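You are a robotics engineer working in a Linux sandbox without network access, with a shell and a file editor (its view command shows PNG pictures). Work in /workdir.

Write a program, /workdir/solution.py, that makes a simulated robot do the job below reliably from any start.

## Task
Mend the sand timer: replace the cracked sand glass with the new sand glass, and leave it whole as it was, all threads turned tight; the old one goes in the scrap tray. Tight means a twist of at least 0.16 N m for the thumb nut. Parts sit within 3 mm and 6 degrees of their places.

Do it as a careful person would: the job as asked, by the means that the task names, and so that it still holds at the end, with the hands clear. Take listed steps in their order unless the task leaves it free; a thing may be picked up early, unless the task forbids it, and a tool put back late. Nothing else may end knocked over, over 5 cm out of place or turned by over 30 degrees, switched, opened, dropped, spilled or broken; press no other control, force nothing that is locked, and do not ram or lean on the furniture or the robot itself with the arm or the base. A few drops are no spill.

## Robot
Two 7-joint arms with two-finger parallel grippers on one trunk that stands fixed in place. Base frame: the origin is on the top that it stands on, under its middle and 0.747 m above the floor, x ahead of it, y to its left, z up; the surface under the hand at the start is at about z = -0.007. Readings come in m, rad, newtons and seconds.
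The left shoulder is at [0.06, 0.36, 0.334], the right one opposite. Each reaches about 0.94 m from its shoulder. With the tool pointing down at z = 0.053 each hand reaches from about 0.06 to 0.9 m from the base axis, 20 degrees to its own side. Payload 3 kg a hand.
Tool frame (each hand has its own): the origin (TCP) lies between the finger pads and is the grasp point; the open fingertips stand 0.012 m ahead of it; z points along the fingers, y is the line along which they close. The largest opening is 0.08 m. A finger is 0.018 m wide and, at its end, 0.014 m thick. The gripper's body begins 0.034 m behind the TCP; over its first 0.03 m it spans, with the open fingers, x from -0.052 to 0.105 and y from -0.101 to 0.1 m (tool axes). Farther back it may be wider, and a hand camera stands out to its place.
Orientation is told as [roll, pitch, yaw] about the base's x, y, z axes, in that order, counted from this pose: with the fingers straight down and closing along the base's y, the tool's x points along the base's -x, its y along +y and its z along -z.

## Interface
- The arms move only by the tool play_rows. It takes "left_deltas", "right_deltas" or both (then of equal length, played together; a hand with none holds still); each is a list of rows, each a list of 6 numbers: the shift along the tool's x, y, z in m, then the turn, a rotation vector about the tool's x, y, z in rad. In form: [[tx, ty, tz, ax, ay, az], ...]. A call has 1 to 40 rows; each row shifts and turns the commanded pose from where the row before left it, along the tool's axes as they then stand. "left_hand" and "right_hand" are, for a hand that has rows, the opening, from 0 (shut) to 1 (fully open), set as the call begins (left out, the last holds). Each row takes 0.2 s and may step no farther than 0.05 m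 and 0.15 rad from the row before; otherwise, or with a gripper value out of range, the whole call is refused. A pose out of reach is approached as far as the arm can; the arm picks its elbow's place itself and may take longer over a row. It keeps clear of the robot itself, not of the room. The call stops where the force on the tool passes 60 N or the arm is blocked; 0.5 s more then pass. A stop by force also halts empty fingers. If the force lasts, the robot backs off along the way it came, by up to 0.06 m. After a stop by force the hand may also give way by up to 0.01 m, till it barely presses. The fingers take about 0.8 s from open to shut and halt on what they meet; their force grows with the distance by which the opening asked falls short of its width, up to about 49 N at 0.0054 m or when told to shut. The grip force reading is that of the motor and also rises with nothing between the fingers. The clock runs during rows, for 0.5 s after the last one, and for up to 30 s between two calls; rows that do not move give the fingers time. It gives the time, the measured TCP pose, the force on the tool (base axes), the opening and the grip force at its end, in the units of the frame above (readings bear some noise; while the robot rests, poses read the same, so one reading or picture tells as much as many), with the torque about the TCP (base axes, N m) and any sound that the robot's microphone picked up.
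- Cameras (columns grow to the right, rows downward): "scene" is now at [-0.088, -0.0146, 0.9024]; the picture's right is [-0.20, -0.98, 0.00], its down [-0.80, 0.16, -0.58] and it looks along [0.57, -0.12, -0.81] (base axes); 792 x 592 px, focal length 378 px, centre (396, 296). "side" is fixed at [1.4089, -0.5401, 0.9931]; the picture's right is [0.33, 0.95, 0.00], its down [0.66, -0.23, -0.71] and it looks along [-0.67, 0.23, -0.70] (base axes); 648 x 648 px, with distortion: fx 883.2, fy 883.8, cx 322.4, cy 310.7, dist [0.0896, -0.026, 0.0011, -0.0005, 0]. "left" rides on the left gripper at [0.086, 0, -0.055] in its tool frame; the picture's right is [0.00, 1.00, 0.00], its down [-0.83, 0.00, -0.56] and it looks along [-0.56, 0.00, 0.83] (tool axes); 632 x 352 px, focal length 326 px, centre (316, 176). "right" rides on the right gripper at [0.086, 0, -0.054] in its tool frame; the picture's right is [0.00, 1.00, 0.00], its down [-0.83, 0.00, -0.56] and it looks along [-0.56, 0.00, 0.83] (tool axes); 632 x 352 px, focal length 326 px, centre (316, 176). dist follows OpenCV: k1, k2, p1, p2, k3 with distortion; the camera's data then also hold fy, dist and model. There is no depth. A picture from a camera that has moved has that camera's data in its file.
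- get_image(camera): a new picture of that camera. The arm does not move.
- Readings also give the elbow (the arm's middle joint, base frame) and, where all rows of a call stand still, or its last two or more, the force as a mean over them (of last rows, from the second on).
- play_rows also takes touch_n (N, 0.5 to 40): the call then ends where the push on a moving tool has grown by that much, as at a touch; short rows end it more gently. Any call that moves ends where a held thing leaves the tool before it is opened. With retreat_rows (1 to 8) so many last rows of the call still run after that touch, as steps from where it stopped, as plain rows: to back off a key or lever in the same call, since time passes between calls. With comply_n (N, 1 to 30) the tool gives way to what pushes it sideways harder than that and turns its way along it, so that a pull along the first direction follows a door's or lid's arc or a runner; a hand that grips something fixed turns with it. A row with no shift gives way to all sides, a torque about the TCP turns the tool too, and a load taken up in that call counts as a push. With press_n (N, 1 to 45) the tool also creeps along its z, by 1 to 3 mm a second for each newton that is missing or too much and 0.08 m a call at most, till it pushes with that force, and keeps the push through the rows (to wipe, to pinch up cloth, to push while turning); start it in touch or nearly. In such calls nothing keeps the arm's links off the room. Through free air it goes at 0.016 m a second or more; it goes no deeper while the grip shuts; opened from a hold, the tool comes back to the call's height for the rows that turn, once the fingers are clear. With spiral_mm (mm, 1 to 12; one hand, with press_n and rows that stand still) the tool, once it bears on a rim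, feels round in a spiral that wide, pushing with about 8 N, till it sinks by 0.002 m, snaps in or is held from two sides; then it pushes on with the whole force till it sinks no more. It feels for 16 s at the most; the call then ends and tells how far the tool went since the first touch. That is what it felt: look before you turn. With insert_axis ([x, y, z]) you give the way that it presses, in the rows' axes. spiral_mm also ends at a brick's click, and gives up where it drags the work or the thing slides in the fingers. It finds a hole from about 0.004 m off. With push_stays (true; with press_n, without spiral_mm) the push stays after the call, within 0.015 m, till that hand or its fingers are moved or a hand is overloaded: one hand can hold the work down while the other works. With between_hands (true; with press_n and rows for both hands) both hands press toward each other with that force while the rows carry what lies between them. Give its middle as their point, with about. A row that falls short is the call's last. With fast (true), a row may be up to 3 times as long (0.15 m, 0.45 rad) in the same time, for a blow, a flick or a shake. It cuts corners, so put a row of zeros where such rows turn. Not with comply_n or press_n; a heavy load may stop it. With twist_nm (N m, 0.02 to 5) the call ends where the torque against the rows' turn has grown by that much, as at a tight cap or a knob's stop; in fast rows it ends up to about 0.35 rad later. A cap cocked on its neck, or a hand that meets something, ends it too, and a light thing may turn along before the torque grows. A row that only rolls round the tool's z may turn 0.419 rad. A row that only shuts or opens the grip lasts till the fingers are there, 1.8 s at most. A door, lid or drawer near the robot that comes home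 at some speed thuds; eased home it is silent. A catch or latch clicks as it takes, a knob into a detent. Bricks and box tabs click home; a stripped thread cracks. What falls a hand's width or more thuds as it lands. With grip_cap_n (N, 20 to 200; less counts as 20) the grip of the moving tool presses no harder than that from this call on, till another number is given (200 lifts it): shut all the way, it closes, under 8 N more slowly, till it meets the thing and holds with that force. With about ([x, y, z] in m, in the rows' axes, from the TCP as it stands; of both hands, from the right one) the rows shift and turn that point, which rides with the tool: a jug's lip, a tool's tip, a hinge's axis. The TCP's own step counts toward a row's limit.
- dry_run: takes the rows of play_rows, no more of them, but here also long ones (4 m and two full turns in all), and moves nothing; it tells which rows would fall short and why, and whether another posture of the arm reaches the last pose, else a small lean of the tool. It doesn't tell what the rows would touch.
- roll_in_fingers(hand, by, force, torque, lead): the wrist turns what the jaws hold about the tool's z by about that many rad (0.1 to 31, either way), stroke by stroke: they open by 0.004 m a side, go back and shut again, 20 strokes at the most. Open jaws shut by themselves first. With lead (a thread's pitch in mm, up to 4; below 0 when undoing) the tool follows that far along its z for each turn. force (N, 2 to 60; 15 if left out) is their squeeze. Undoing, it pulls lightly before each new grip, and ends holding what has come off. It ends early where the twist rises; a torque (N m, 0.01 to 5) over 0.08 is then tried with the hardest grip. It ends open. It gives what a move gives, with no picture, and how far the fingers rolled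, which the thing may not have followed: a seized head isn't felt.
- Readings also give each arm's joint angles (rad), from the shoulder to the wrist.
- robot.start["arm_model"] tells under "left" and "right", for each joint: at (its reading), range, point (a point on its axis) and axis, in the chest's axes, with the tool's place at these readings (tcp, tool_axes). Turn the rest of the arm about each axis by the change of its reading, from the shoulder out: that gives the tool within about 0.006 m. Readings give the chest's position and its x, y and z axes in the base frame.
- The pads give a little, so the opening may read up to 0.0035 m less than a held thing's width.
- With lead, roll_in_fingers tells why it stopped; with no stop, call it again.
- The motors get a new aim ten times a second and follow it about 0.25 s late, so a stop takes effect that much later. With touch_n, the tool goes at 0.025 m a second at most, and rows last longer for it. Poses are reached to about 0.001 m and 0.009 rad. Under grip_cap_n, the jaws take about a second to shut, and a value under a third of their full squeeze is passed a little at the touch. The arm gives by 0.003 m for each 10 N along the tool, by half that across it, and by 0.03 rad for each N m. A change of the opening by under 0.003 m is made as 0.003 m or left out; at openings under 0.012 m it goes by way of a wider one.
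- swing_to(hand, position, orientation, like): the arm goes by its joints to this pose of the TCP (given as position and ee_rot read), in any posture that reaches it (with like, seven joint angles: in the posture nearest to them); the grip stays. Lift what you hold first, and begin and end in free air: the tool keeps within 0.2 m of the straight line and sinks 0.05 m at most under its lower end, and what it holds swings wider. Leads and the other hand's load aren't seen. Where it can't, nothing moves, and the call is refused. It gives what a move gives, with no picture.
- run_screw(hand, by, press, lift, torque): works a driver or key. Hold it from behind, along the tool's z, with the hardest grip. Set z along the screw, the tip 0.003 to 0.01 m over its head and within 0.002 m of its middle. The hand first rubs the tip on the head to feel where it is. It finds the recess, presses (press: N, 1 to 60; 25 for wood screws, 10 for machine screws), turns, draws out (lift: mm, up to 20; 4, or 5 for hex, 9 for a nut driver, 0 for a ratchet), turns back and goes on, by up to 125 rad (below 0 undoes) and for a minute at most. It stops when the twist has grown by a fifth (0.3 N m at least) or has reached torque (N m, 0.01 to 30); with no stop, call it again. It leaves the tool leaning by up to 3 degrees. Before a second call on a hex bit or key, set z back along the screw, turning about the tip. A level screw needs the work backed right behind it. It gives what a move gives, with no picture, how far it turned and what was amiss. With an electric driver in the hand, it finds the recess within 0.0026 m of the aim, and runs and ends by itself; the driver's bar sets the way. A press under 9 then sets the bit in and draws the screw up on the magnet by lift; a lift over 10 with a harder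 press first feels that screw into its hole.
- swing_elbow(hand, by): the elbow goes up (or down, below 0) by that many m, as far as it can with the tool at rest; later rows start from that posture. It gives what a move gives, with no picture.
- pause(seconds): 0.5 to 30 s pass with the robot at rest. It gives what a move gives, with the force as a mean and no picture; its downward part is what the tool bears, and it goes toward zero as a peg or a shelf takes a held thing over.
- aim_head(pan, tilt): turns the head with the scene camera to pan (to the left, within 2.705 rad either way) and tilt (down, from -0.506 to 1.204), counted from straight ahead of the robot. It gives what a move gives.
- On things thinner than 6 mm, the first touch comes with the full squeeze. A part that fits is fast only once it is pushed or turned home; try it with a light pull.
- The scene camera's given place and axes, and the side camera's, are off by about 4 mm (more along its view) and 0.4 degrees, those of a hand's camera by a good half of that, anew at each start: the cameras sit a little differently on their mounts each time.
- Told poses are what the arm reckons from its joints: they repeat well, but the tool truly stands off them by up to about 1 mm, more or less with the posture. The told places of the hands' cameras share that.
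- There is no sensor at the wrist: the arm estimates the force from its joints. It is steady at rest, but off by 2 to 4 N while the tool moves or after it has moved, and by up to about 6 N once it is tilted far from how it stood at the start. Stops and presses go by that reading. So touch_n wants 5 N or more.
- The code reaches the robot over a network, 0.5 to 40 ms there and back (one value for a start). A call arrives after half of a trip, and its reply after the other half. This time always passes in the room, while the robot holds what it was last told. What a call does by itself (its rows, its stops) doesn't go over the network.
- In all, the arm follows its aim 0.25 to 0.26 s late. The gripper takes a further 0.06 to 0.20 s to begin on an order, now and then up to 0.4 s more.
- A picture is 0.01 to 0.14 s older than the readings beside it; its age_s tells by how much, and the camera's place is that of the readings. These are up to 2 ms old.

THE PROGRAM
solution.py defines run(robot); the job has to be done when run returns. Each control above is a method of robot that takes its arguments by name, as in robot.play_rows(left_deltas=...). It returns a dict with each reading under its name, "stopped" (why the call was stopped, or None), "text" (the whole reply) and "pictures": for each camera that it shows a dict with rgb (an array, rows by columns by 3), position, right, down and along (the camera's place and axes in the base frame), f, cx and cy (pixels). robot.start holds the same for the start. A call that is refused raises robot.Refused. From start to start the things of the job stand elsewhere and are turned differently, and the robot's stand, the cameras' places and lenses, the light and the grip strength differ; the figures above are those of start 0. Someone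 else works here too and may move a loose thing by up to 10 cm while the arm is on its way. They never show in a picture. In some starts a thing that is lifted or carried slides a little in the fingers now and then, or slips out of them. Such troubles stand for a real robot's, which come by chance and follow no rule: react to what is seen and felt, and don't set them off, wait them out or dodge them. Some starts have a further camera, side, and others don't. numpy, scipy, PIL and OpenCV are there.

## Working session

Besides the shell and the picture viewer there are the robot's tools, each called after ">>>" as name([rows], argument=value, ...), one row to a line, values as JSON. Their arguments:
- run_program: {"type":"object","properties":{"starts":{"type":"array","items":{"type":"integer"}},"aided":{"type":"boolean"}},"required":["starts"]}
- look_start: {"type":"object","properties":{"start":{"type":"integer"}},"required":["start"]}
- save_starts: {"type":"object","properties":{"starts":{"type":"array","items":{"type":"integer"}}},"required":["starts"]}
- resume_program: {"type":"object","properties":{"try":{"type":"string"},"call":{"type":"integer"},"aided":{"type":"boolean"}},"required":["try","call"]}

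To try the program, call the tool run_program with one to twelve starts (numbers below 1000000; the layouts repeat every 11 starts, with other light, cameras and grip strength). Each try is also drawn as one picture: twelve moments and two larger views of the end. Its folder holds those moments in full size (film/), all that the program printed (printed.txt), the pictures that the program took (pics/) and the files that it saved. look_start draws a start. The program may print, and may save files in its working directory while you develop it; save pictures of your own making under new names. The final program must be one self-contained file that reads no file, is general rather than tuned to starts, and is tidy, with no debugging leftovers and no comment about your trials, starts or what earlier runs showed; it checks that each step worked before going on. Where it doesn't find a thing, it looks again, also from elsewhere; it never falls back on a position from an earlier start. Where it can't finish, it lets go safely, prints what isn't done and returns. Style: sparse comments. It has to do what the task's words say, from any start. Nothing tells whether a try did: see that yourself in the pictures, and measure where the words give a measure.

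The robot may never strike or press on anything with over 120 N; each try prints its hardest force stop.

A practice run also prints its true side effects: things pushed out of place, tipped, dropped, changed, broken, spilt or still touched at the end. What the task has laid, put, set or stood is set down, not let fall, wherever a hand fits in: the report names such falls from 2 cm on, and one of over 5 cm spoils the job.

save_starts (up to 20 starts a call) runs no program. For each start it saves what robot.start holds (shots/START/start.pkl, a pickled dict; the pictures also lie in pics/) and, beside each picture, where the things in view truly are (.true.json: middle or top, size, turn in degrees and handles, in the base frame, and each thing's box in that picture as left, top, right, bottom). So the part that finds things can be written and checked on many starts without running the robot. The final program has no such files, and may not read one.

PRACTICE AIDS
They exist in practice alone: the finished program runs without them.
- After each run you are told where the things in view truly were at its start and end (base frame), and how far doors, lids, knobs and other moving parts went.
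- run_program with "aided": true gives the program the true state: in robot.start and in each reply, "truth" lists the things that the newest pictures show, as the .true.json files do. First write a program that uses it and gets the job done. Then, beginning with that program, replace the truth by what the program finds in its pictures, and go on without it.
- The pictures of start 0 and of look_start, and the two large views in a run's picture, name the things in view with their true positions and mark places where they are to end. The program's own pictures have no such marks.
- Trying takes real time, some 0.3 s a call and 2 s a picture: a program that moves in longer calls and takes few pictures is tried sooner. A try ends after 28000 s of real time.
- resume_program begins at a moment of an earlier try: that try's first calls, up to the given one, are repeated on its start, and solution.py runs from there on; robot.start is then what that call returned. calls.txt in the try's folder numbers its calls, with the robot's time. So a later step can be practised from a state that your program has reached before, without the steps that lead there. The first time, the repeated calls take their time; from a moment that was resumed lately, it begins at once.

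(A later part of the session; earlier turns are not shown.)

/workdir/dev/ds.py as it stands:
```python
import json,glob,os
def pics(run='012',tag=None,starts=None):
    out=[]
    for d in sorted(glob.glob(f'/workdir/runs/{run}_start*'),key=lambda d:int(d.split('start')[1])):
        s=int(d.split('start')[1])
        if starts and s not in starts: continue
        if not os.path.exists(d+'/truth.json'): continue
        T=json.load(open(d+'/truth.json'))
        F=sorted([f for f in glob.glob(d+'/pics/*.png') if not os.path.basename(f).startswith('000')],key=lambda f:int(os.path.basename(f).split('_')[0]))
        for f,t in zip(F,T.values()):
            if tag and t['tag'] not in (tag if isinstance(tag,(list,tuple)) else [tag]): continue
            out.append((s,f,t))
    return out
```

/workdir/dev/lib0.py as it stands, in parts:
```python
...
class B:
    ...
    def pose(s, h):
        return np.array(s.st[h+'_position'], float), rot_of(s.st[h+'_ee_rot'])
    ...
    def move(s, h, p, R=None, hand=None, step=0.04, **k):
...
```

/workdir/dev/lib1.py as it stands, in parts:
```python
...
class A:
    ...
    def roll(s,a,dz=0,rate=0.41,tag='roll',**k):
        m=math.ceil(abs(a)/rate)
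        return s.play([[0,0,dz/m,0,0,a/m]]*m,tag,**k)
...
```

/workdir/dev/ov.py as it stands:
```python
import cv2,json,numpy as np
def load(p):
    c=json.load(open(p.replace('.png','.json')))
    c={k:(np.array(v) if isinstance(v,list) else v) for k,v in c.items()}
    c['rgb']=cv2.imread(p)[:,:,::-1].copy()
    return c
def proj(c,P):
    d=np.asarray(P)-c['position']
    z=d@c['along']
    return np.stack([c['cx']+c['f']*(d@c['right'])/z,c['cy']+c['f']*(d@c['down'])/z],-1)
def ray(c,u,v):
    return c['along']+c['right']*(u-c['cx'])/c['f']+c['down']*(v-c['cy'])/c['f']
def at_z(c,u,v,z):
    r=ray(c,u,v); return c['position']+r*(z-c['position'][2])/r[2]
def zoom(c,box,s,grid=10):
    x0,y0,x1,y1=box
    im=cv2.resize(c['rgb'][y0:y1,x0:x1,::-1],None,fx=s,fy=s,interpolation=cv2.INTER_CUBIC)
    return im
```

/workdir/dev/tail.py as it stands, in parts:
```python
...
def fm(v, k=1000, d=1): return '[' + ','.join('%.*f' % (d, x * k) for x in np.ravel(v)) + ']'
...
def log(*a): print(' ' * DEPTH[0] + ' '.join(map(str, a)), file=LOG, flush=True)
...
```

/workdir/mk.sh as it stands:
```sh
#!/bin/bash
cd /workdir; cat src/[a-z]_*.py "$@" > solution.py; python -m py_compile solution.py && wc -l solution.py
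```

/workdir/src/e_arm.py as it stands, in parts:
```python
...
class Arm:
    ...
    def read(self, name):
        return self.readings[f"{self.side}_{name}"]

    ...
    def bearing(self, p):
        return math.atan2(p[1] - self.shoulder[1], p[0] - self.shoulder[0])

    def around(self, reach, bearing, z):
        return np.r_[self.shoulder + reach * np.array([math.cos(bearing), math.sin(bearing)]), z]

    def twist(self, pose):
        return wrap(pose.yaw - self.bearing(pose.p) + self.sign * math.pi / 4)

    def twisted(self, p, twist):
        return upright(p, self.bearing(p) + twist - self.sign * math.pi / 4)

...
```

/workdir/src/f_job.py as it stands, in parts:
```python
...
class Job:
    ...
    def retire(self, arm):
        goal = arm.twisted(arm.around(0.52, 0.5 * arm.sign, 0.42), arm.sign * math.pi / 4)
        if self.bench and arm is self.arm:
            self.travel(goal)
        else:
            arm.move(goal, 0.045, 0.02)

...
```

```bash
cd /workdir && cat src/f_job.py
```

```text
# ---------------------------------------------------------------- the job

PITCH, STROKE = 0.001, 2 * Arm.TWIST
GIVE = 1 / 2500  # metres that the hand is sent deeper for each newton of push


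class Job:
    def __init__(self, robot):
        self.robot, self.readings = robot, dict(robot.start)
        self.arms = [Arm(robot, self.readings, side) for side in ("left", "right")]
        self.frame = Thing("timer", FRAME, 0.058, 0.183, 0.36, TURN / 3)
        self.tray = Thing("scrap tray", TRAY, 0.1, 0.03, 0.5, math.pi)
        self.nuts = [Thing(f"thumb nut {k + 1}", NUT, 0.012, NUT_H, 0.45, None, 0.0165, 0.023, 0.003) for k in range(3)]
        self.plate = Thing("top plate", PLATE, 0.058, PLATE_H, 0.45, TURN / 3, 0.0245, 0.0258, 0.008)
        self.cup = Thing("cup", CUP, 0.025, CUP_H, 0.45, None, 0.014, 0.0484, 0.0043)
        self.old = Thing("cracked glass", GLASS, 0.024, GLASS_H, 0.28, None, 0.118, 0.03, 0.007)
        self.new = Thing("new glass", GLASS + SAND, 0.024, GLASS_H, 0.35, None, 0.118, 0.03, 0.007)
        for nut, post in zip(self.nuts, POSTS):
            nut.seat = post + UP * NUT_Z
        self.plate.seat, self.cup.seat = UP * PLATE_Z, UP * CUP_Z
        self.old.seat = self.new.seat = UP * SEAT_Z
        self.fitted = {part: 0.0 for part in [self.old, self.cup, self.plate] + self.nuts}
        self.bench = self.arm = None

    # -------- what stands where

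    def where(self, thing):
        if thing in self.fitted:
            return self.frame.pose @ upright(thing.seat + UP * self.fitted[thing])
        return thing.pose

    def model(self, thing):
        """The solids by which a thing is known; the timer's loose-fitting parts only hide the rest."""
        if thing is not self.frame:
            return thing.solids
        solids = list(FRAME)
        for part, rise in self.fitted.items():
            if part in self.nuts:
                solids += moved(NUT, part.seat + UP * rise)
            elif part in (self.plate, self.cup):
                solids += blind(moved(part.solids, part.seat))
        return solids

    def standing(self, but=None):
        things = [self.frame, self.tray, self.plate, self.cup, self.old, self.new] + self.nuts
        return [t for t in things if t.pose is not None and t not in self.fitted and t not in (but, self.arm.load)]

    def clearance(self, pose, but=None):
        return self.bench.clearance(self.arm.underside(pose), self.standing(but))

    def head_view(self, pan=None):
        if pan is not None:
            self.readings.update(self.robot.aim_head(pan=pan, tilt=0.95))
        return View(self.robot.get_image(camera="scene")["pictures"]["scene"])

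    def survey(self):
        for arm in self.arms:
            self.retire(arm)
        whole = self.model(self.frame) + moved(DISC, self.plate.seat)
        middle = np.array([0.5, 0.0, 0.0])
        for pan in (None, 0.0, -0.5, 0.5):
            view = self.head_view(pan)
            score, pose = search(view, whole, middle, 0.6, yaws(TURN / 3, 0.5), keep=6)[0]
            if score > self.frame.sure:
                self.frame.pose, self.bench = pose, Bench(view, pose.p)
                self.tray.pose, self.new.pose = (self.spot_from_afar(view, thing) for thing in (self.tray, self.new))
                if self.tray.pose and self.new.pose:
                    self.bench.raise_unknown([self.frame, self.tray, self.new])
                    return
        raise Trouble("the timer, the tray and the new glass aren't all to be seen")

    def spot_from_afar(self, view, thing):
        found = search(view, self.model(thing), np.array([0.5, 0, self.bench.z]), 0.6, thing.turns, keep=10)
        found = [(score, pose) for score, pose in found if score > 0.9 * thing.sure]
        if thing is self.tray:
            rim = TRAY[0].profile
            found = [(score + 0.5 * self.bench.shows(self.bench.top, pose.apply(rim * [1.4, 1.3, 0.5])).mean()
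                      - 0.5 * self.bench.shows(self.bench.top, pose.apply(rim * [0.6, 0.6, 0.5])).mean(), pose)
                     for score, pose in found]
        if thing is not self.frame:
            found = [(score, pose) for score, pose in found if np.linalg.norm(pose.p - self.frame.pose.p) > 0.05]
        return max(found, key=lambda item: item[0])[1] if found else None

    def look(self):
        view = self.arm.look()
        if self.arm.load:
            for s in self.arm.load.solids:
                view.cover((view.hand @ self.arm.held).apply(
                    s.at + np.concatenate([ring(r + 0.002, z) for r, z in s.profile])))
        return view

    def recognise(self, view, thing, radius=0.008):
        """Move a thing to where a picture shows it, if that is within radius of its last place."""
        wide = radius > 0.02
        turns = thing.turns if wide and thing.period else [thing.pose.R]
        score, pose = search(view, self.model(thing), thing.pose.p, radius, turns, keep=5 if wide else 2)[0]
        if score < thing.sure:
            return False
        yaw = thing.pose.yaw + wrap(pose.yaw - thing.pose.yaw, thing.period or TURN)
        pose = upright(np.r_[pose.p[:2], thing.pose.p[2]], yaw)
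        thing.pose = refine([view], self.model(thing), pose, [0.003, 0.003, 0, 0, 0, 0.05 * bool(thing.period)])[0]
        return True

    def overlooking(self, p, twist):
        """High over a place, leaning so that the camera looks nearly straight down."""
        arm = self.arm
        above = arm.around(np.clip(arm.reach(p), 0.42, 0.7), arm.bearing(p), self.bench.z + 0.34)
        return arm.twisted(above, twist).nudged([0, 0, 0, 0, 0.35, 0])

    def seek(self, thing):
        """Look for a thing from high up and from several sides, then with the head."""
        for twist in np.array([0.8, -0.8, -2.3]) * self.arm.sign:
            self.travel(self.overlooking(thing.pose.p, twist))
            if self.recognise(self.look(), thing, 0.14):
                return
        self.retire(self.arm)
        pose = self.spot_from_afar(self.head_view(), thing)
        if pose is None:
            raise Trouble(f"the {thing.name} isn't to be seen")
        thing.pose = upright(np.r_[pose.p[:2], thing.pose.p[2]], pose.yaw)

    def sight(self, thing, station):
        """Go to station(), a pose near the thing, until the thing is seen from there where it is thought to be."""
        for _ in range(5):
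            self.travel(station())
            view, before = self.look(), thing.pose
            if not self.recognise(view, thing):
                if not self.recognise(view, thing, 0.04):
                    self.seek(thing)
            elif np.linalg.norm(thing.pose.p - before.p) < 0.006:
                return view
        raise Trouble(f"the {thing.name} can't be made out")

    def pinpoint(self, thing, view):
        """A camera is sure only across its view, so take a second picture at right angles."""
        self.arm.roll(-math.copysign(math.pi / 2, self.arm.twist(self.arm.pose)))
        spread = [0.003, 0.003, 0.001, 0, 0, 0.05 * bool(thing.period)]
        pose = refine([view, self.look()], self.model(thing), thing.pose, spread)[0]
        thing.pose = Pose(np.r_[pose.p[:2], thing.pose.p[2]], pose.R)

    # -------- getting about

    def retire(self, arm):
        goal = arm.twisted(arm.around(0.52, 0.5 * arm.sign, 0.42), arm.sign * math.pi / 4)
        if self.bench and arm is self.arm:
            self.travel(goal)
        else:
            arm.move(goal, 0.045, 0.02)

    def travel(self, goal):
        """Go to a pose, no higher than it takes to clear everything on the way."""
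        arm, start = self.arm, self.arm.aim
        if np.linalg.norm((goal.p - start.p)[:2]) > 0.015 or abs(arm.twist(goal) - arm.twist(start)) > 0.1:
            way = arm.path(start, goal, 30)
            places = np.array([pose.p for pose in way])
            needed = places[:, 2] + [np.clip(0.01 - self.clearance(pose), 0, self.bench.z + 0.45 - pose.p[2]) for pose in way]
            apart = np.linalg.norm(places[:, None, :2] - places[:, :2], axis=2)
            heights = (needed - 0.8 * np.maximum(apart - 0.03, 0)).max(1)
            arm.rise_to(heights[0])
            arm.glide(Pose(np.r_[goal.p[:2], heights[-1]], goal.R), 0.035, heights)
        arm.move(goal, 0.03, 0.002)

    def roomiest(self, p, headings, but=None):
        """The hand's pose at p, out of several headings, with the most room and the least twist."""
        poses = [upright(p, heading) for heading in headings]
        poses = [pose for pose in poses if abs(self.arm.twist(pose)) <= Arm.TWIST + 0.05]
        return max(poses, key=lambda pose: min(self.clearance(pose, but), 0.02)
                   - 0.002 * abs(self.arm.twist(pose) - self.arm.sign * 0.4))

    def use(self, *things):
        """Work with the arm that reaches these things best."""
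        def strain(arm):
            reaches = np.array([arm.reach(self.where(thing).p) for thing in things])
            return np.abs(reaches - 0.53).max() + (reaches.max() > 0.77) - 0.12 * (arm is self.arm)

        arm = min(self.arms, key=strain)
        if arm is not self.arm:
            if self.arm:
                self.retire(self.arm)
            self.arm = arm
        if not arm.calibrated:
            self.calibrate()

    def calibrate(self):
        """Find how the hand's camera really sits, from three sides of the timer and a touch on it."""
        arm, frame = self.arm, self.frame
        solids = self.model(frame)
        for _ in range(3):
            self.seek(frame)
            self.travel(arm.twisted(frame.pose.apply(UP * 0.245), TURN / 3))
            views = [self.look()]
            for _ in range(2):
                arm.roll(-TURN / 3)
                views.append(self.look())
            turns = [frame.pose.R @ turn_z(a) for a in (-0.06, 0, 0.06)]
            found = [search(v, solids, frame.pose.p, 0.018, turns, np.arange(-5, 6) * 0.003)[0] for v in views]
            if min(score for score, _ in found) > frame.sure:
                break
        else:
            raise Trouble("the timer can't be made out")
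        terms = np.concatenate([np.c_[np.eye(3), -v.camera.R] for v in views] + [np.c_[np.zeros((3, 3)), np.eye(3) / 10]])
        x = np.linalg.lstsq(terms, np.concatenate([pose.p for _, pose in found] + [np.zeros(3)]), rcond=None)[0]
        arm.mount = upright(x[3:])
        for view in views:
            view.camera = view.camera @ arm.mount
        pose, rest = refine(views, solids, Pose(x[:3], found[0][1].R), [0.003] * 3 + [0, 0, 0.05], [0.002] * 3 + [0.005] * 3)
        table = frame.pose.p[2] if any(a.calibrated for a in self.arms) else self.feel_table(pose)
        arm.mount = arm.mount @ rest @ upright(UP @ views[0].camera.R * (table - pose.p[2]))
        frame.pose = upright(np.r_[pose.p[:2], table], pose.yaw)
        arm.calibrated = True

    def feel_table(self, timer):
        arm, knob = self.arm, PLATE_Z + PLATE_H + Arm.TIP
        arm.jaws(0.0)
        arm.move(Pose(timer.apply(UP * (knob + 0.014)), arm.pose.R), 0.02, 0.002)
        if arm.lower(upright(timer.apply(UP * (knob - 0.016)))) < 0.001:
            raise Trouble("the timer's knob isn't felt where it is seen")
        table = arm.pose.p[2] - knob
        arm.rise_to(table + knob + 0.04)
        self.bench.z = self.tray.pose.p[2] = table
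        self.new.pose.p[2] = table + 0.008
        return table

    # -------- taking and setting down

    def headings(self, part):
        """Parts in the timer are held between two posts; so is the plate, which shows two of its holes then."""
        if part in self.fitted or part is self.plate:
            return self.where(part).yaw + np.arange(3) * TURN / 3
        return np.arange(24) * TURN / 24

    def grasp(self, part):
        arm = self.arm
        arm.jaws(0.0)
        if abs(arm.read("opening") - part.width + 0.001) > 0.004:
            arm.jaws(part.opening)
            return False
        part.pose = self.where(part)
        held = arm.pose.inverse() @ part.pose
        arm.load, arm.held = part, upright(held.p * [1, 0, 1], held.yaw)
        return True

    def take(self, part):
        arm = self.arm
        landmark = self.frame if part in self.fitted else part

        def station():
            p = self.where(part).apply(UP * part.grip)
            return self.roomiest(p, self.headings(part), landmark).nudged(np.r_[UP * 0.06, 0, 0, 0])

        for _ in range(3):
            if part in self.nuts and part in self.fitted:
                return self.unscrew(part)
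            arm.jaws(part.opening if part not in self.nuts else 0.035)
            view = self.sight(landmark, station)
            hand = arm.pose
            self.pinpoint(landmark, view)
            above = upright(self.where(part).apply(UP * (part.grip + 0.06)), hand.yaw)
            arm.roll(arm.twist(hand) - arm.twist(arm.pose))
            arm.move(above, 0.02, 0.002)
            arm.move(above.nudged([0, 0, -0.042, 0, 0, 0]), 0.02, 0.0005)
            if arm.lower(above.nudged([0, 0, -0.06, 0, 0, 0])) < 0.002 and self.grasp(part):
                self.fitted.pop(part, None)
                arm.shift(UP * 0.024, 8)
                arm.shift(UP * 0.02, 2)
                return
            arm.rise_to(above.p[2])
        raise Trouble(f"the {part.name} can't be gripped")

    def gauge(self):
        """Measure how the load sits in the fingers."""
        arm, part = self.arm, self.arm.load
        view = arm.look()
        view.camera = view.hand.inverse() @ view.camera
        shifts = np.array([(x, 0, z) for x in np.arange(-12, 13) for z in np.arange(-16, 9)]) * 5e-4
        scores = view.scan(part.solids, arm.held, shifts, 2.0) - 10 * np.linalg.norm(shifts, axis=1)
        pose = Pose(arm.held.p + shifts[scores.argmax()], arm.held.R)
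        pose = refine([view], part.solids, pose, [0.002, 0.0003, 0.001, 0.01, 0.01, 0.05 * bool(part.period)])[0]
        return view.score(part.solids, pose), pose

    def set_down(self, goal, leeway):
        """Lower the load onto a pose and let go; if it is held up on the way, lift it again and say so."""
        arm = self.arm
        hand = goal @ arm.held.inverse()
        top = arm.pose.p[2]
        arm.move(Pose(np.r_[hand.p[:2], top], hand.R), 0.02, 0.001)
        arm.move(hand.nudged([0, 0, leeway + 0.004, 0, 0, 0]), 0.015, 0.0004)
        short = arm.lower(hand.nudged([0, 0, -0.004, 0, 0, 0])) - 0.004
        if short > 0.003:
            arm.rise_to(top, 0.01)
            return False
        self.let_go()
        return True

    def let_go(self):
        arm, part = self.arm, self.arm.load
        part.pose = arm.pose @ arm.held
        part.pose = upright(part.pose.p, part.pose.yaw)
        arm.load = None
        arm.jaws(part.opening)

    def park(self, part):
        arm = self.arm
        for place in self.bench.spots(part.radius + 0.035, self.standing(), self.frame.pose.p):
            place[2] = self.bench.z
            hand = self.roomiest(place + UP * part.grip, self.headings(self.cup))
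            aside = hand.nudged([0, 0, 0.06, 0, 0, -math.copysign(math.pi / 2, arm.twist(hand))])
            if 0.38 < arm.reach(place) < 0.74 and min(self.clearance(hand), self.clearance(aside)) > 0.012:
                break
        else:
            raise Trouble(f"there is no room for the {part.name}")
        self.travel(hand.nudged([0, 0, 0.045, 0, 0, 0]))
        self.gauge()
        if not self.set_down(upright(place, hand.yaw + arm.held.yaw), 0.004):
            raise Trouble(f"the {part.name} can't be set down")
        part.pose.p[2] = self.bench.z
        arm.shift(UP * 0.05, 3)

    def scrap(self, part):
        arm, tray = self.arm, self.tray
        self.sight(tray, lambda: arm.twisted(tray.pose.apply(UP * 0.2), arm.sign * 0.8) @ upright([-0.05, 0, 0]))
        place = tray.pose.apply(UP * 0.004)
        hand = self.roomiest(place + UP * part.grip, self.headings(self.cup), tray)
        self.travel(hand.nudged([0, 0, 0.045, 0, 0, 0]))
        self.gauge()
        if not self.set_down(upright(place, hand.yaw + arm.held.yaw), 0.004):
            raise Trouble(f"the {part.name} can't be set down")
        arm.shift(UP * 0.05, 3)

    def fit(self, part):
        """Set the glass, the cup or the plate in its place in the timer."""
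        arm, frame = self.arm, self.frame

        def station():
            p = frame.pose.apply(UP * (frame.height + 0.012 - arm.held.p[2]))
            return self.roomiest(p, frame.pose.yaw + np.arange(3) * TURN / 3, frame)

        for _ in range(4):
            view = self.sight(frame, station)
            hand = arm.pose
            self.pinpoint(frame, view)
            arm.roll(arm.twist(hand) - arm.twist(arm.pose))
            score, held = self.gauge()
            if score > part.sure:
                arm.held = held
            yaw = hand.yaw + arm.held.yaw
            if part.period:
                yaw += wrap(frame.pose.yaw - yaw, part.period)
            leeway = 0.021 if part is self.plate else 0.01
            if self.set_down(upright(frame.pose.apply(part.seat), yaw), leeway):
                self.fitted[part] = 0.0
                arm.rise_to(frame.pose.p[2] + 0.23)
                return
        raise Trouble(f"the {part.name} doesn't go into its place")

    # -------- the nuts

    def at_nut(self, nut, twist, above=0.0):
        return self.arm.twisted(self.where(nut).apply(UP * (nut.grip + above)), twist)

    def reach_nut(self, nut, twist):
        arm = self.arm
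        arm.jaws(nut.opening)
        view = self.sight(self.frame, lambda: self.at_nut(nut, twist - math.copysign(math.pi / 2, twist), 0.045))
        self.arm.roll(math.copysign(math.pi / 2, twist))
        spread = [0.003, 0.003, 0.001, 0, 0, 0.05]
        pose = refine([view, self.look()], self.model(self.frame), self.frame.pose, spread)[0]
        self.frame.pose = Pose(np.r_[pose.p[:2], self.frame.pose.p[2]], pose.R)
        arm.move(self.at_nut(nut, twist, 0.02), 0.015, 0.001)
        if arm.lower(self.at_nut(nut, twist)) > 0.002:
            raise Trouble(f"the fingers don't go round {nut.name}")

    def follow(self, nut):
        """With the open fingers round a nut, see where the timer stands now and how high the nut is on its stud."""
        view, before = self.look(), self.frame.pose
        if not self.recognise(view, self.frame, 0.003):
            stud = before @ upright(nut.seat * [1, 1, 0])
            solids = moved(self.model(self.frame), -nut.seat * [1, 1, 0])
            pose = search(view, solids, stud.p, 0.003, yaws(TURN, 0.05), keep=6)[0][1]
            self.frame.pose = upright(pose.apply(-nut.seat * [1, 1, 0]) * [1, 1, 0] + UP * before.p[2], pose.yaw)
            if not self.recognise(view, self.frame, 0.003):
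                raise Trouble("the timer is lost from sight")
        pose = self.where(nut)
        shifts = np.outer(np.arange(-8, 9) * 2.5e-4, UP)
        pose = Pose(pose.p + shifts[view.scan(NUT, pose, shifts, 1.5).argmax()], pose.R)
        pose = refine([view], NUT, pose, [1e-4, 1e-4, 0.002, 0, 0, 0])[0]
        return wrap(self.frame.pose.yaw - before.yaw), self.frame.pose.local(pose.p)[2] - NUT_Z

    def bear(self, nut, push, lean):
        """A push down and toward the middle keeps all three feet on the table, so that the timer doesn't swing."""
        return -UP * push * GIVE - lean * unit(self.frame.pose.R @ (nut.seat * [1, 1, 0]))

    def stroke(self, nut, angle, push, lean, **options):
        """Grip, turn and let go; returns the angle turned and the twist felt at its end."""
        arm = self.arm
        arm.move(self.at_nut(nut, arm.twist(arm.pose)), 0.005, 0.0004)
        start = arm.twist(arm.pose)
        arm.jaws(0.0)
        arm.shift(self.bear(nut, push, lean))
        stopped = arm.roll(angle, angle / TURN * PITCH, **options)
        felt = arm.read("ft_torque")[2]
        arm.play([np.r_[-self.bear(nut, push, lean) @ arm.pose.R, 0, 0, 0]], **{f"{arm.side}_hand": nut.opening / arm.SPAN})
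        return arm.twist(arm.pose) - start, felt, stopped

    def rewind(self, twist):
        self.arm.roll(twist - self.arm.twist(self.arm.pose))

    def unscrew(self, nut):
        arm = self.arm
        self.reach_nut(nut, -Arm.TWIST)
        self.fitted[nut] = self.follow(nut)[1]
        turned = 0.0
        while turned < 0.4:
            angle = self.stroke(nut, 0.6, 18, 0.0012, rate=0.2)[0]
            turned += angle - self.follow(nut)[0]
        while turned < 7.2 * TURN:
            angle = self.stroke(nut, Arm.TWIST - arm.twist(arm.pose), 4, 0.001)[0]
            self.fitted[nut] = min(self.fitted[nut] + angle / TURN * PITCH, 0.0065)
            self.follow(nut)
            self.rewind(-Arm.TWIST)
            turned += angle - self.follow(nut)[0]
        arm.move(self.at_nut(nut, arm.twist(arm.pose)), 0.005, 0.0004)
        if not self.grasp(nut):
            raise Trouble(f"{nut.name} can't be gripped")
        del self.fitted[nut]
        arm.shift(UP * 0.008, 4)
        self.recognise(self.look(), self.frame)
        arm.shift(UP * 0.03, 3)

    def screw_on(self, nut):
        arm, frame = self.arm, self.frame

        def station():
            return arm.twisted(frame.pose.apply(nut.seat + UP * (0.035 + nut.grip)), Arm.TWIST - math.pi / 2)

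        view = self.sight(frame, station)
        arm.roll(math.pi / 2)
        pose = refine([view, self.look()], self.model(frame), frame.pose, [0.003, 0.003, 0.001, 0, 0, 0.05])[0]
        frame.pose = Pose(np.r_[pose.p[:2], frame.pose.p[2]], pose.R)
        self.gauge()
        hand = upright(frame.pose.apply(nut.seat + UP * 0.0065), arm.pose.yaw + arm.held.yaw) @ arm.held.inverse()
        arm.move(hand.nudged([0, 0, 0.006, 0, 0, 0]), 0.01, 0.0004)
        arm.lower(hand.nudged([0, 0, -0.003, 0, 0, 0]))
        arm.shift(self.bear(nut, 2, 0.0008))
        arm.roll(-STROKE, -STROKE / TURN * PITCH, about=(arm.held.p * arm.FLIP).tolist())
        arm.load = None
        arm.play([np.r_[-self.bear(nut, 2, 0.0008) @ arm.pose.R, 0, 0, 0]], **{f"{arm.side}_hand": nut.opening / arm.SPAN})
        self.fitted[nut] = 0.0065 - STROKE / TURN * PITCH
        turned = STROKE
        while turned < 5.2 * TURN:
            self.follow(nut)
            self.rewind(Arm.TWIST)
            turned += self.follow(nut)[0]
            angle = self.stroke(nut, -STROKE, 4, 0.001)[0]
            self.fitted[nut] += angle / TURN * PITCH
            turned -= angle
        for _ in range(8):
            self.follow(nut)
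            if arm.twist(arm.pose) < -0.8:
                self.rewind(Arm.TWIST)
                self.follow(nut)
            angle, felt, stopped = self.stroke(nut, -1.5, 18, 0.0012, rate=0.2, twist_nm=0.3)
            self.fitted[nut] = max(0.0, self.fitted[nut] + angle / TURN * PITCH)
            if stopped:
                break
        self.follow(nut)
        arm.shift(UP * 0.045, 3)

    # -------- all of it

    def carry(self, part, put):
        self.take(part)
        put(part)

    def mend(self):
        self.survey()
        self.use(self.frame, self.tray)
        for part in self.nuts + [self.plate, self.cup]:
            self.carry(part, self.park)
        self.carry(self.old, self.scrap)
        self.use(self.frame, self.new)
        self.carry(self.new, self.fit)
        self.use(self.frame, self.cup, self.plate, *self.nuts)
        for part in (self.cup, self.plate):
            self.carry(part, self.fit)
        for nut in self.nuts:
            self.carry(nut, self.screw_on)
        self.retire(self.arm)


def run(robot):
    Job(robot).mend()
```

```bash
cd /workdir && cat dev/tail.py && cat v/log.py && cat dev/vis.py && cat v/mont.py
```

```text
# ================= development only
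import json, traceback, time, pickle
LOG = open('log.txt', 'w')
def fm(v, k=1000, d=1): return '[' + ','.join('%.*f' % (d, x * k) for x in np.ravel(v)) + ']'
def show(x):
    if isinstance(x, Pose): return fm(x.p) + 'y%.1f' % math.degrees(x.yaw) + ('t%.1f' % math.degrees(x.tilt) if x.tilt > 0.002 else '')
    if isinstance(x, Thing): return x.name
    if isinstance(x, (float, np.floating)): return '%.4g' % x
    if isinstance(x, np.ndarray): return fm(x)
    if isinstance(x, (tuple, list)): return '(' + ' '.join(show(y) for y in x[:6]) + ')'
    if isinstance(x, View): return 'view%d' % getattr(x, 'n', 0)
    if isinstance(x, Arm): return x.side
    if callable(x): return getattr(x, '__name__', 'f')
    return str(x)[:60]
DEPTH = [0]
def log(*a): print(' ' * DEPTH[0] + ' '.join(map(str, a)), file=LOG, flush=True)
class Spy:
    def __init__(s, robot): s.r, s.start, s.Refused, s.n, s.truth, s.t, s.pics = robot, robot.start, robot.Refused, 0, None, 0, []
    def __getattr__(s, name):
        def call(**k):
            o = getattr(s.r, name)(**k); s.n += 1; s.t = o.get('time_s', s.t)
            s.truth = o.get('truth', s.truth)
            if name == 'play_rows':
                h = 'left' if 'left_deltas' in k else 'right'; rows = np.array(k[h + '_deltas'])
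                ex = {a: b for a, b in k.items() if 'deltas' not in a}
                L = [l for l in o['text'].split('\n') if not l.startswith(('right', 'chest', 'head', 'left', 'time', 'stops so'))]
                log('.', s.n, 't%.0f' % s.t, h[0], len(rows), fm(rows[:, :3].sum(0)), '%.2f' % rows[:, 5].sum(), *['%s=%s' % (a[-5:], show(b)) for a, b in ex.items()], '> p', fm(o[h + '_position']), fm(o[h + '_ee_rot'], 57.3), 'F', fm(o[h + '_ft_force'], 1), 'T', fm(o[h + '_ft_torque'], 1, 2), 'o%.1f' % (o[h + '_opening'] * 1000), 'g%.0f' % o[h + '_gripper_force'], *[l[:110] for l in L])
            else:
                s.pics.append(dict(n=s.n, name=name, truth=s.truth))
                log('.', s.n, name, *k.values(), ' '.join('%s%sy%g%s' % (t['name'][:5], fm(t['centre'], d=0), t['yaw'], 't%g' % t['tilt'] if t.get('tilt') else '') for t in s.truth or [] if 'yaw' in t and 'centre' in t and t['name'][:7] not in ('timer l', 'scrap t', 'spares ')))
            return o
        return call
def trace(cls, name, pre=False, extra=None):
    f = getattr(cls, name)
    def g(self, *a, **k):
        if pre: log('>', name, *map(show, a))
        DEPTH[0] += pre
        try: r = f(self, *a, **k)
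        finally: DEPTH[0] -= pre
        if not pre or r is not None: log('=', name, *map(show, a), '->', show(r), extra(self, *a) if extra else '')
        return r
    setattr(cls, name, g)
for name in 'survey calibrate seek take park scrap fit unscrew screw_on tighten recover set_upright find_fallen check'.split():
    if hasattr(Job, name): trace(Job, name, True)
LAST = [0, 0]
_search = search
def search(*a, **k):
    r = _search(*a, **k); LAST[:] = r[0] if r else (0, 0); return r
trace(Job, 'recognise', extra=lambda s, v, t, *a: 's%.2f %s' % (LAST[0], show(t.pose)))
trace(Job, 'pinpoint', extra=lambda s, t, *a: show(t.pose))
trace(Job, 'gauge', extra=lambda s, *a: 'was ' + show(s.arm.held))
trace(Job, 'follow', extra=lambda s, n, *a: 'rise %.2f nut %s' % (s.fitted[n] * 1000, show(s.where(n))))
for name in 'feel_table stroke spot_from_afar set_down grasp'.split():
    if hasattr(Job, name): trace(Job, name)
trace(Arm, 'lower')
_play = Arm.play
def play(self, rows, **k):
    try: return _play(self, rows, **k)
    finally: log('~', fm(self.pose.p - self.aim.p))
Arm.play = play
def run(robot):
    spy = Spy(robot); job = Job(spy); t0 = time.time()
    try:
        main(job)
        print('done', spy.n, 'calls', spy.t, 's')
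    except Exception as e:
        log(traceback.format_exc()); print('FAILED', spy.n, spy.t, repr(e)[:200], traceback.format_exc().strip().split('\n')[-4].strip()[-60:])
    log('mounts', *[fm(a.mount.p) + fm(Rotation.from_matrix(a.mount.R).as_rotvec(), 57.3, 2) for a in job.arms], 'real', time.time() - t0)
    json.dump(spy.pics, open('pics.json', 'w'))
    json.dump({a.side: [a.mount.p.tolist(), a.mount.R.tolist()] for a in job.arms}, open('mounts.json', 'w'))
def main(job): job.mend()
import sys,re
f,a,b=sys.argv[1],int(sys.argv[2]),int(sys.argv[3]); mode=sys.argv[4] if len(sys.argv)>4 else ''
n=0
for l in open(f'/workdir/runs/{f}/log.txt'):
    l=l.strip(); m=re.match(r'\. (\d+) ',l)
    if m: n=int(m.group(1))
    if not a<=n<=b: continue
    if 'get_image' in l:
        if 'T' not in mode: continue
        l=re.sub(r'(new s|crack|top p)\[[^ ]*','',l) if 'A' not in mode else l
        l=l.replace('get_image','img').replace('thumb','n')
    elif m and 'p' not in mode and not ('s' in mode and ('stopped' in l or 'leant' in l)): continue
    if l.startswith('~') and 'e' not in mode: continue
    if l.startswith(('File','~~','raise','Traceback')) and not l.startswith('~ '): continue
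    if 'recognise' in l and 'r' not in mode: continue
    l=l.replace('thumb nut ','n').replace('view0 ','').replace('the force on the tool changed by as much as was asked','touch').replace('(right hand)','').replace('(left hand)','')
    l=re.sub(r'; the comm.*','',l); l=re.sub(r' +',' ',l)
    print(l[:230])
import sys,json,glob,pickle
sys.path[:0]=['/workdir/dev','/workdir/v']
exec(''.join(open(f).read() for f in sorted(glob.glob('/workdir/src/[a-f]_*.py'))))
import ov
from ds import pics
from mont import mont
def lv(f): return View(ov.load(f))
def draw(v,items,s=2,edges=False,box=None):
    im=cv2.resize(v.rgb[:,:,::-1],None,fx=s,fy=s,interpolation=cv2.INTER_CUBIC)
    if edges:
        v.find_edges()
        for u in v.edges: cv2.circle(im,tuple(np.int32((u+0.5)*s)),0,(255,255,0),-1)
    for so,po in items:
        pts,n,e,gap,o=v.match(so,po)
        for u,g in zip(v.project(po.apply(pts)),gap): cv2.circle(im,tuple(np.int32((u+0.5)*s)),1,(0,255,0) if g<1.6 else (0,0,255),-1)
    if box: im=im[box[1]*s:box[3]*s,box[0]*s:box[2]*s]
    return im
def T(t,name,i=0): return [x for x in t['truth'] if x['name']==name][i]
def tframe(t):
    f=T(t,'timer frame'); return upright(np.array(f['centre'])-[0,0,0.0853],math.radians(f['yaw']+90))
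def timer(nuts=(0,1,2)):
    s=moved(DISC,UP*PLATE_Z)+FRAME
    for k in nuts: s=s+moved(NUT,POSTS[k]+UP*NUT_Z)
    return s
def grid(r,step,rz=0,sz=None):
    a=np.arange(-r,r+1e-9,step); z=np.arange(-rz,rz+1e-9,sz or step)
    return np.stack(np.meshgrid(a,a,z),-1).reshape(-1,3)
def single(v,S,p,r=0.009,rz=0.009):
    g=grid(r,0.001,rz,0.0015); sc=v.scan(S,p,g,2.5); p=Pose(p.p+g[sc.argmax()],p.R)
    return refine([v],S,p,[.003,.003,.003,0,0,.05])[0]
def calib(vs,S,p0):
    P=[single(v,S,p0) for v in vs]
    A=np.concatenate([np.c_[np.eye(3),-v.camera.R] for v in vs]+[np.c_[np.zeros((3,3)),np.eye(3)*0.1]])
    x=np.linalg.lstsq(A,np.concatenate([q.p for q in P]+[np.zeros(3)]),rcond=None)[0]
    m0=upright(x[3:])
    for v in vs: v.camera=v.camera@m0
    q,m=refine(vs,S,Pose(x[:3],P[0].R),[.003,.003,.003,0,0,.05],[.002]*3+[.005]*3)
    for v in vs: v.camera=v.camera@m
    return q,m0@m
def shape_stats(items,names):
    acc={}
    for v,S,q in items:
        pts,n,e,gap,o=v.match(S,q)
        u=v.project(q.apply(pts)); res=((e-u)*n).sum(1)
        at=np.array([S[i//100].at for i in o]); rad=unit((pts-at)*[1,1,0])
        jr=((v.project(q.apply(pts+1e-3*rad))-u)*n).sum(1); jz=((v.project(q.apply(pts+1e-3*UP))-u)*n).sum(1)
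        for i in range(len(o)):
            key=(names[o[i]//100],o[i]%100,tuple(np.round(S[o[i]//100].profile[o[i]%50]*1000,2).tolist()))
            acc.setdefault(key,[]).append((jr[i],jz[i],res[i],gap[i]))
    for key in sorted(acc):
        a=np.array(acc[key]); ok=a[:,3]<3.0
        if ok.sum()<10: print(key,len(a),'few'); continue
        r=least_squares(lambda x:np.r_[a[ok,:2]@x-a[ok,2],x*1.0],[0,0],loss='cauchy',f_scale=0.5)
        print(key,len(a),'hit %.2f'%(a[:,3]<1.6).mean(),'dr %.2f dz %.2f'%tuple(r.x),'mad %.2f'%np.median(np.abs(r.fun)))
import sys,cv2,numpy as np
def mont(files,cols,out,scale=1,labels=None):
    ims=[cv2.imread(f) if isinstance(f,str) else f for f in files]
    ims=[cv2.resize(i,None,fx=scale,fy=scale,interpolation=cv2.INTER_AREA if scale<1 else cv2.INTER_CUBIC) for i in ims]
    h=max(i.shape[0] for i in ims);w=max(i.shape[1] for i in ims)
    rows=(len(ims)+cols-1)//cols
    M=np.zeros((rows*h,cols*w,3),np.uint8)
    for k,i in enumerate(ims):
        M[k//cols*h:k//cols*h+i.shape[0],k%cols*w:k%cols*w+i.shape[1]]=i
        t=labels[k] if labels else str(k)
        cv2.putText(M,t,(k%cols*w+4,k//cols*h+16),0,0.5,(0,255,255),1)
    cv2.imwrite(out,M)
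if __name__=='__main__':
    out,cols,scale=sys.argv[1],int(sys.argv[2]),float(sys.argv[3])
    fs=sys.argv[4:]
    mont(fs,cols,out,scale,[f[-26:] for f in fs])
```

View /workdir/start0/pics/000_scene.png

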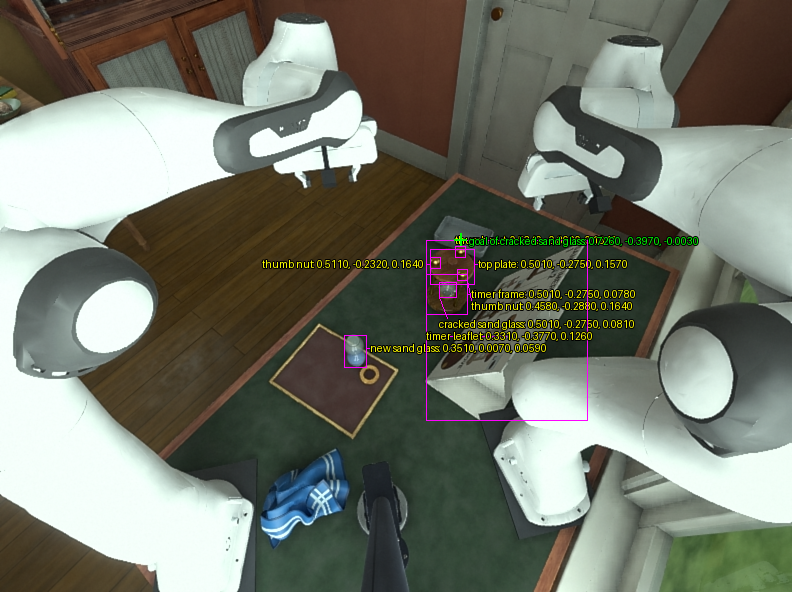

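View /workdir/start0/pics/000_side.png

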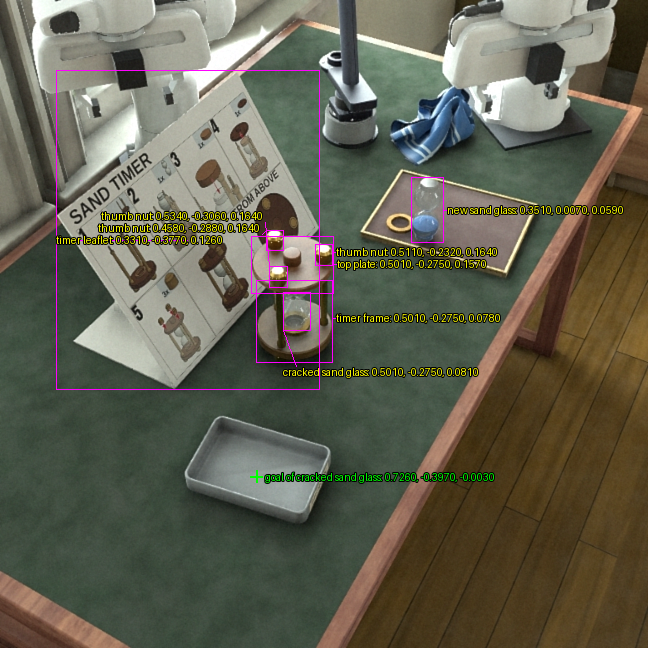

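```bash
cd /workdir && ls runs runs/015* shots/0 && cat /tmp/m.py 2>/dev/null; tail -60 solution.py
```

```text
runs:
002_start3
003_start3
004_start3
005_start0
005_start3
005_start6
006_start3
007_start3
008_start3
009_start3
010_start0
010_start3
010_start6
011_start1
011_start2
011_start3
011_start6
012_start0
012_start1
012_start10
012_start14
012_start18
012_start2
012_start4
012_start5
012_start6
012_start7
012_start8
012_start9
013_start0
013_start3
014_start0
014_start3
015_start0
015_start1
015_start2
015_start4
015_start5
015_start6
015_start8
015_start9

runs/015_start0:
calls.txt
film.png
log.txt
mounts.json
pics.json
printed.txt
solution.py

runs/015_start1:
calls.txt
film.png
log.txt
mounts.json
pics.json
printed.txt
solution.py

runs/015_start2:
calls.txt
film.png
log.txt
mounts.json
pics.json
printed.txt
solution.py

runs/015_start4:
calls.txt
film.png
log.txt
mounts.json
pics.json
printed.txt
solution.py

runs/015_start5:
calls.txt
film.png
log.txt
mounts.json
pics.json
printed.txt
solution.py

runs/015_start6:
calls.txt
film.png
log.txt
mounts.json
pics.json
printed.txt
solution.py

runs/015_start8:
calls.txt
film.png
log.txt
mounts.json
pics.json
printed.txt
solution.py

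runs/015_start9:
calls.txt
film.png
log.txt
mounts.json
pics.json
printed.txt
solution.py

shots/0:
pics
start.pkl
def main(job):
    job.survey(); job.use(job.frame, job.tray); arm=job.arm; spy=job.robot
    def state(nut):
        T=spy.truth; f=[t for t in T if t['name']=='timer frame'][0]; p=job.where(nut).p
        n=min([t for t in T if t['name']=='thumb nut'],key=lambda t:np.linalg.norm(t['centre'][:2]-p[:2]))
        return np.array(f['centre'][:2]),f['yaw'],(n['yaw']-f['yaw']+180)%360-180,f['tilt']
    for nut,(push,lean) in zip(job.nuts,((0.007,0.004),(0.010,0.006),(0.015,0.008))):
        job.reach_nut(nut,-0.5); job.follow(nut)
        for angle in (0.8,-1.9):
            arm.move(job.at_nut(nut,arm.twist(arm.aim)),0.005,0.0006)
            c0,y0,_,_=state(nut); arm.jaws(0); F0=np.array(arm.read('ft_force')); T0=arm.read('ft_torque')[2]; z0=arm.pose.p[2]
            inward=-unit(job.frame.pose.R@(nut.seat*[1,1,0])); start=arm.aim
            arm.shift(-UP*push); arm.shift(inward*lean,2)
            out=[]
            def rec():
                c,y,rel,tilt=state(nut); F=np.array(arm.read('ft_force'))-F0
                out.append('%d/%d/%.2f'%(rel,(y-y0+180)%360-180,arm.read('ft_torque')[2]))
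                return 'P%.0f F%.1f slid%.0f t%d dz%.1f'%(F[2],-F@inward,(c-c0)@inward[:2]*1000,tilt,(arm.pose.p[2]-z0)*1000)
            a=rec()
            for d in ([0.4,0.4] if angle>0 else [-0.5,-0.3]+[-0.15]*5+[-0.35]):
                arm.roll(d,rate=0.15); b=rec()
            arm.play([np.r_[(arm.pose.p-arm.aim.p)@arm.aim.R,0,0,0]]); rec(); g=arm.read('gripper_force')
            arm.jaws(nut.opening); rec()
            log('#',nut.name[-1],'g%.0f T0 %.2f'%(g,T0),a,'|',*out,'|',b)
            job.follow(nut)
        arm.shift(UP*0.045,3)
        try: r = f(self, *a, **k)
        finally: DEPTH[0] -= pre
        if not pre or r is not None: log('=', name, *map(show, a), '->', show(r), extra(self, *a) if extra else '')
        return r
    setattr(cls, name, g)
for name in 'survey calibrate seek take park scrap fit unscrew screw_on tighten recover set_upright find_fallen check'.split():
    if hasattr(Job, name): trace(Job, name, True)
LAST = [0, 0]
_search = search
def search(*a, **k):
    r = _search(*a, **k); LAST[:] = r[0] if r else (0, 0); return r
trace(Job, 'recognise', extra=lambda s, v, t, *a: 's%.2f %s' % (LAST[0], show(t.pose)))
trace(Job, 'pinpoint', extra=lambda s, t, *a: show(t.pose))
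trace(Job, 'gauge', extra=lambda s, *a: 'was ' + show(s.arm.held))
trace(Job, 'follow', extra=lambda s, n, *a: 'rise %.2f nut %s' % (s.fitted[n] * 1000, show(s.where(n))))
for name in 'feel_table stroke spot_from_afar set_down grasp'.split():
    if hasattr(Job, name): trace(Job, name)
trace(Arm, 'lower')
_play = Arm.play
def play(self, rows, **k):
    try: return _play(self, rows, **k)
    finally: log('~', fm(self.pose.p - self.aim.p))
Arm.play = play
def run(robot):
    spy = Spy(robot); job = Job(spy); t0 = time.time()
    try:
        main(job)
        print('done', spy.n, 'calls', spy.t, 's')
    except Exception as e:
        log(traceback.format_exc()); print('FAILED', spy.n, spy.t, repr(e)[:200], traceback.format_exc().strip().split('\n')[-4].strip()[-60:])
    log('mounts', *[fm(a.mount.p) + fm(Rotation.from_matrix(a.mount.R).as_rotvec(), 57.3, 2) for a in job.arms], 'real', time.time() - t0)
    json.dump(spy.pics, open('pics.json', 'w'))
    json.dump({a.side: [a.mount.p.tolist(), a.mount.R.tolist()] for a in job.arms}, open('mounts.json', 'w'))
def main(job): job.mend()
def main(job):
    job.survey(); job.use(job.frame, job.tray); arm=job.arm; spy=job.robot
    def state(nut):
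        T=spy.truth; f=[t for t in T if t['name']=='timer frame'][0]; p=job.where(nut).p
        n=min([t for t in T if t['name']=='thumb nut'],key=lambda t:np.linalg.norm(t['centre'][:2]-p[:2]))
        return np.array(f['centre'][:2]),f['yaw'],(n['yaw']-f['yaw']+180)%360-180,f['tilt']
    for nut,(push,lean) in zip(job.nuts,((0.007,0.004),(0.010,0.006),(0.015,0.008))):
        job.reach_nut(nut,-0.5); job.follow(nut)
        for angle in (0.8,-1.9):
            arm.move(job.at_nut(nut,arm.twist(arm.aim)),0.005,0.0006)
            c0,y0,_,_=state(nut); arm.jaws(0); F0=np.array(arm.read('ft_force')); T0=arm.read('ft_torque')[2]; z0=arm.pose.p[2]
            inward=-unit(job.frame.pose.R@(nut.seat*[1,1,0])); start=arm.aim
            arm.shift(-UP*push); arm.shift(inward*lean,2)
            out=[]
            def rec():
                c,y,rel,tilt=state(nut); F=np.array(arm.read('ft_force'))-F0
                out.append('%d/%d/%.2f'%(rel,(y-y0+180)%360-180,arm.read('ft_torque')[2]))
                return 'P%.0f F%.1f slid%.0f t%d dz%.1f'%(F[2],-F@inward,(c-c0)@inward[:2]*1000,tilt,(arm.pose.p[2]-z0)*1000)
            a=rec()
            for d in ([0.4,0.4] if angle>0 else [-0.5,-0.3]+[-0.15]*5+[-0.35]):
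                arm.roll(d,rate=0.15); b=rec()
            arm.play([np.r_[(arm.pose.p-arm.aim.p)@arm.aim.R,0,0,0]]); rec(); g=arm.read('gripper_force')
            arm.jaws(nut.opening); rec()
            log('#',nut.name[-1],'g%.0f T0 %.2f'%(g,T0),a,'|',*out,'|',b)
            job.follow(nut)
        arm.shift(UP*0.045,3)
```

```bash
cd /workdir && cp /tmp/m.py dev/m_tight1.py && cat > /tmp/m.py <<'EOF'
def main(job):
    for a in job.arms: job.retire(a)
    arm=job.arms[1]
    def rec(tag):
        e=np.array(arm.read('elbow')); b=arm.bearing(arm.pose.p); d=e[:2]-arm.shoulder
        log('#',tag,'tw%.0f'%math.degrees(arm.twist(arm.pose)),'elbow fwd %.0f side %.0f z %.0f'%(1000*(d@[math.cos(b),math.sin(b)]),1000*(d@[-math.sin(b),math.cos(b)]),e[2]*1000),fm(arm.read('joint angles'),1,2))
    rec('retired')
    for reach,z in ((0.42,0.34),(0.42,0.18),(0.55,0.18)):
        arm.move(arm.twisted(arm.around(reach,0.3,z),0)); rec('r%.2f z%.2f'%(reach,z))
        for tw in (1.2,2.356,0,-1.2,-2.356,2.356,-2.356,2.356,-2.356,0):
            arm.roll(tw-arm.twist(arm.aim)); rec('')
    job.readings.update(job.robot.swing_elbow(hand='right',by=0.2)); rec('up')
    log('#',job.robot.start['arm_model']['right'])
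EOF
./mk.sh dev/tail.py /tmp/m.py
```

```text
1158 solution.py
```

>>> run_program(starts=[3], aided=true)

```text
start 3: the program ran to its end; ended at 78 s after 36 calls; force stops 0; side effects: none; picture: runs/016_start3/film.png
truly, at the start (base frame, m): timer frame middle [0.544, 0.058, 0.081], turned 61.0 degrees; new sand glass middle [0.501, 0.269, 0.062], turned -107.0 degrees; top plate middle [0.544, 0.058, 0.16], turned 61.0 degrees; thumb nut middle [0.504, 0.079, 0.167], turned 61.0 degrees; thumb nut middle [0.545, 0.013, 0.167], turned 61.0 degrees; thumb nut middle [0.582, 0.081, 0.167], turned 61.0 degrees; cracked sand glass middle [0.544, 0.058, 0.084], turned 61.0 degrees; scrap tray top [0.497, -0.222, 0.0], turned 103.0 degrees; scrap tray middle [0.497, -0.222, 0.011], turned 103.0 degrees; spares board middle [0.509, 0.312, 0.003], turned 89.0 degrees
truly, at the end (base frame, m): timer frame middle [0.544, 0.058, 0.081], turned 61.0 degrees; new sand glass middle [0.501, 0.269, 0.062], turned -107.0 degrees; top plate middle [0.544, 0.058, 0.16], turned 61.0 degrees; thumb nut middle [0.504, 0.079, 0.167], turned 61.0 degrees; thumb nut middle [0.545, 0.013, 0.167], turned 61.0 degrees; thumb nut middle [0.582, 0.081, 0.167], turned 61.0 degrees; cracked sand glass middle [0.544, 0.058, 0.084], turned 61.0 degrees; scrap tray top [0.497, -0.222, 0.0], turned 103.0 degrees; scrap tray middle [0.497, -0.222, 0.011], turned 103.0 degrees; polishing cloth middle [0.352, 0.603, 0.023], its own corners [[0.367, 0.587, -0.003], [0.336, 0.697, 0.004], [0.325, 0.545, 0.049], [0.323, 0.487, -0.003]], 19% lying open
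done 36 calls 78.2 s
```

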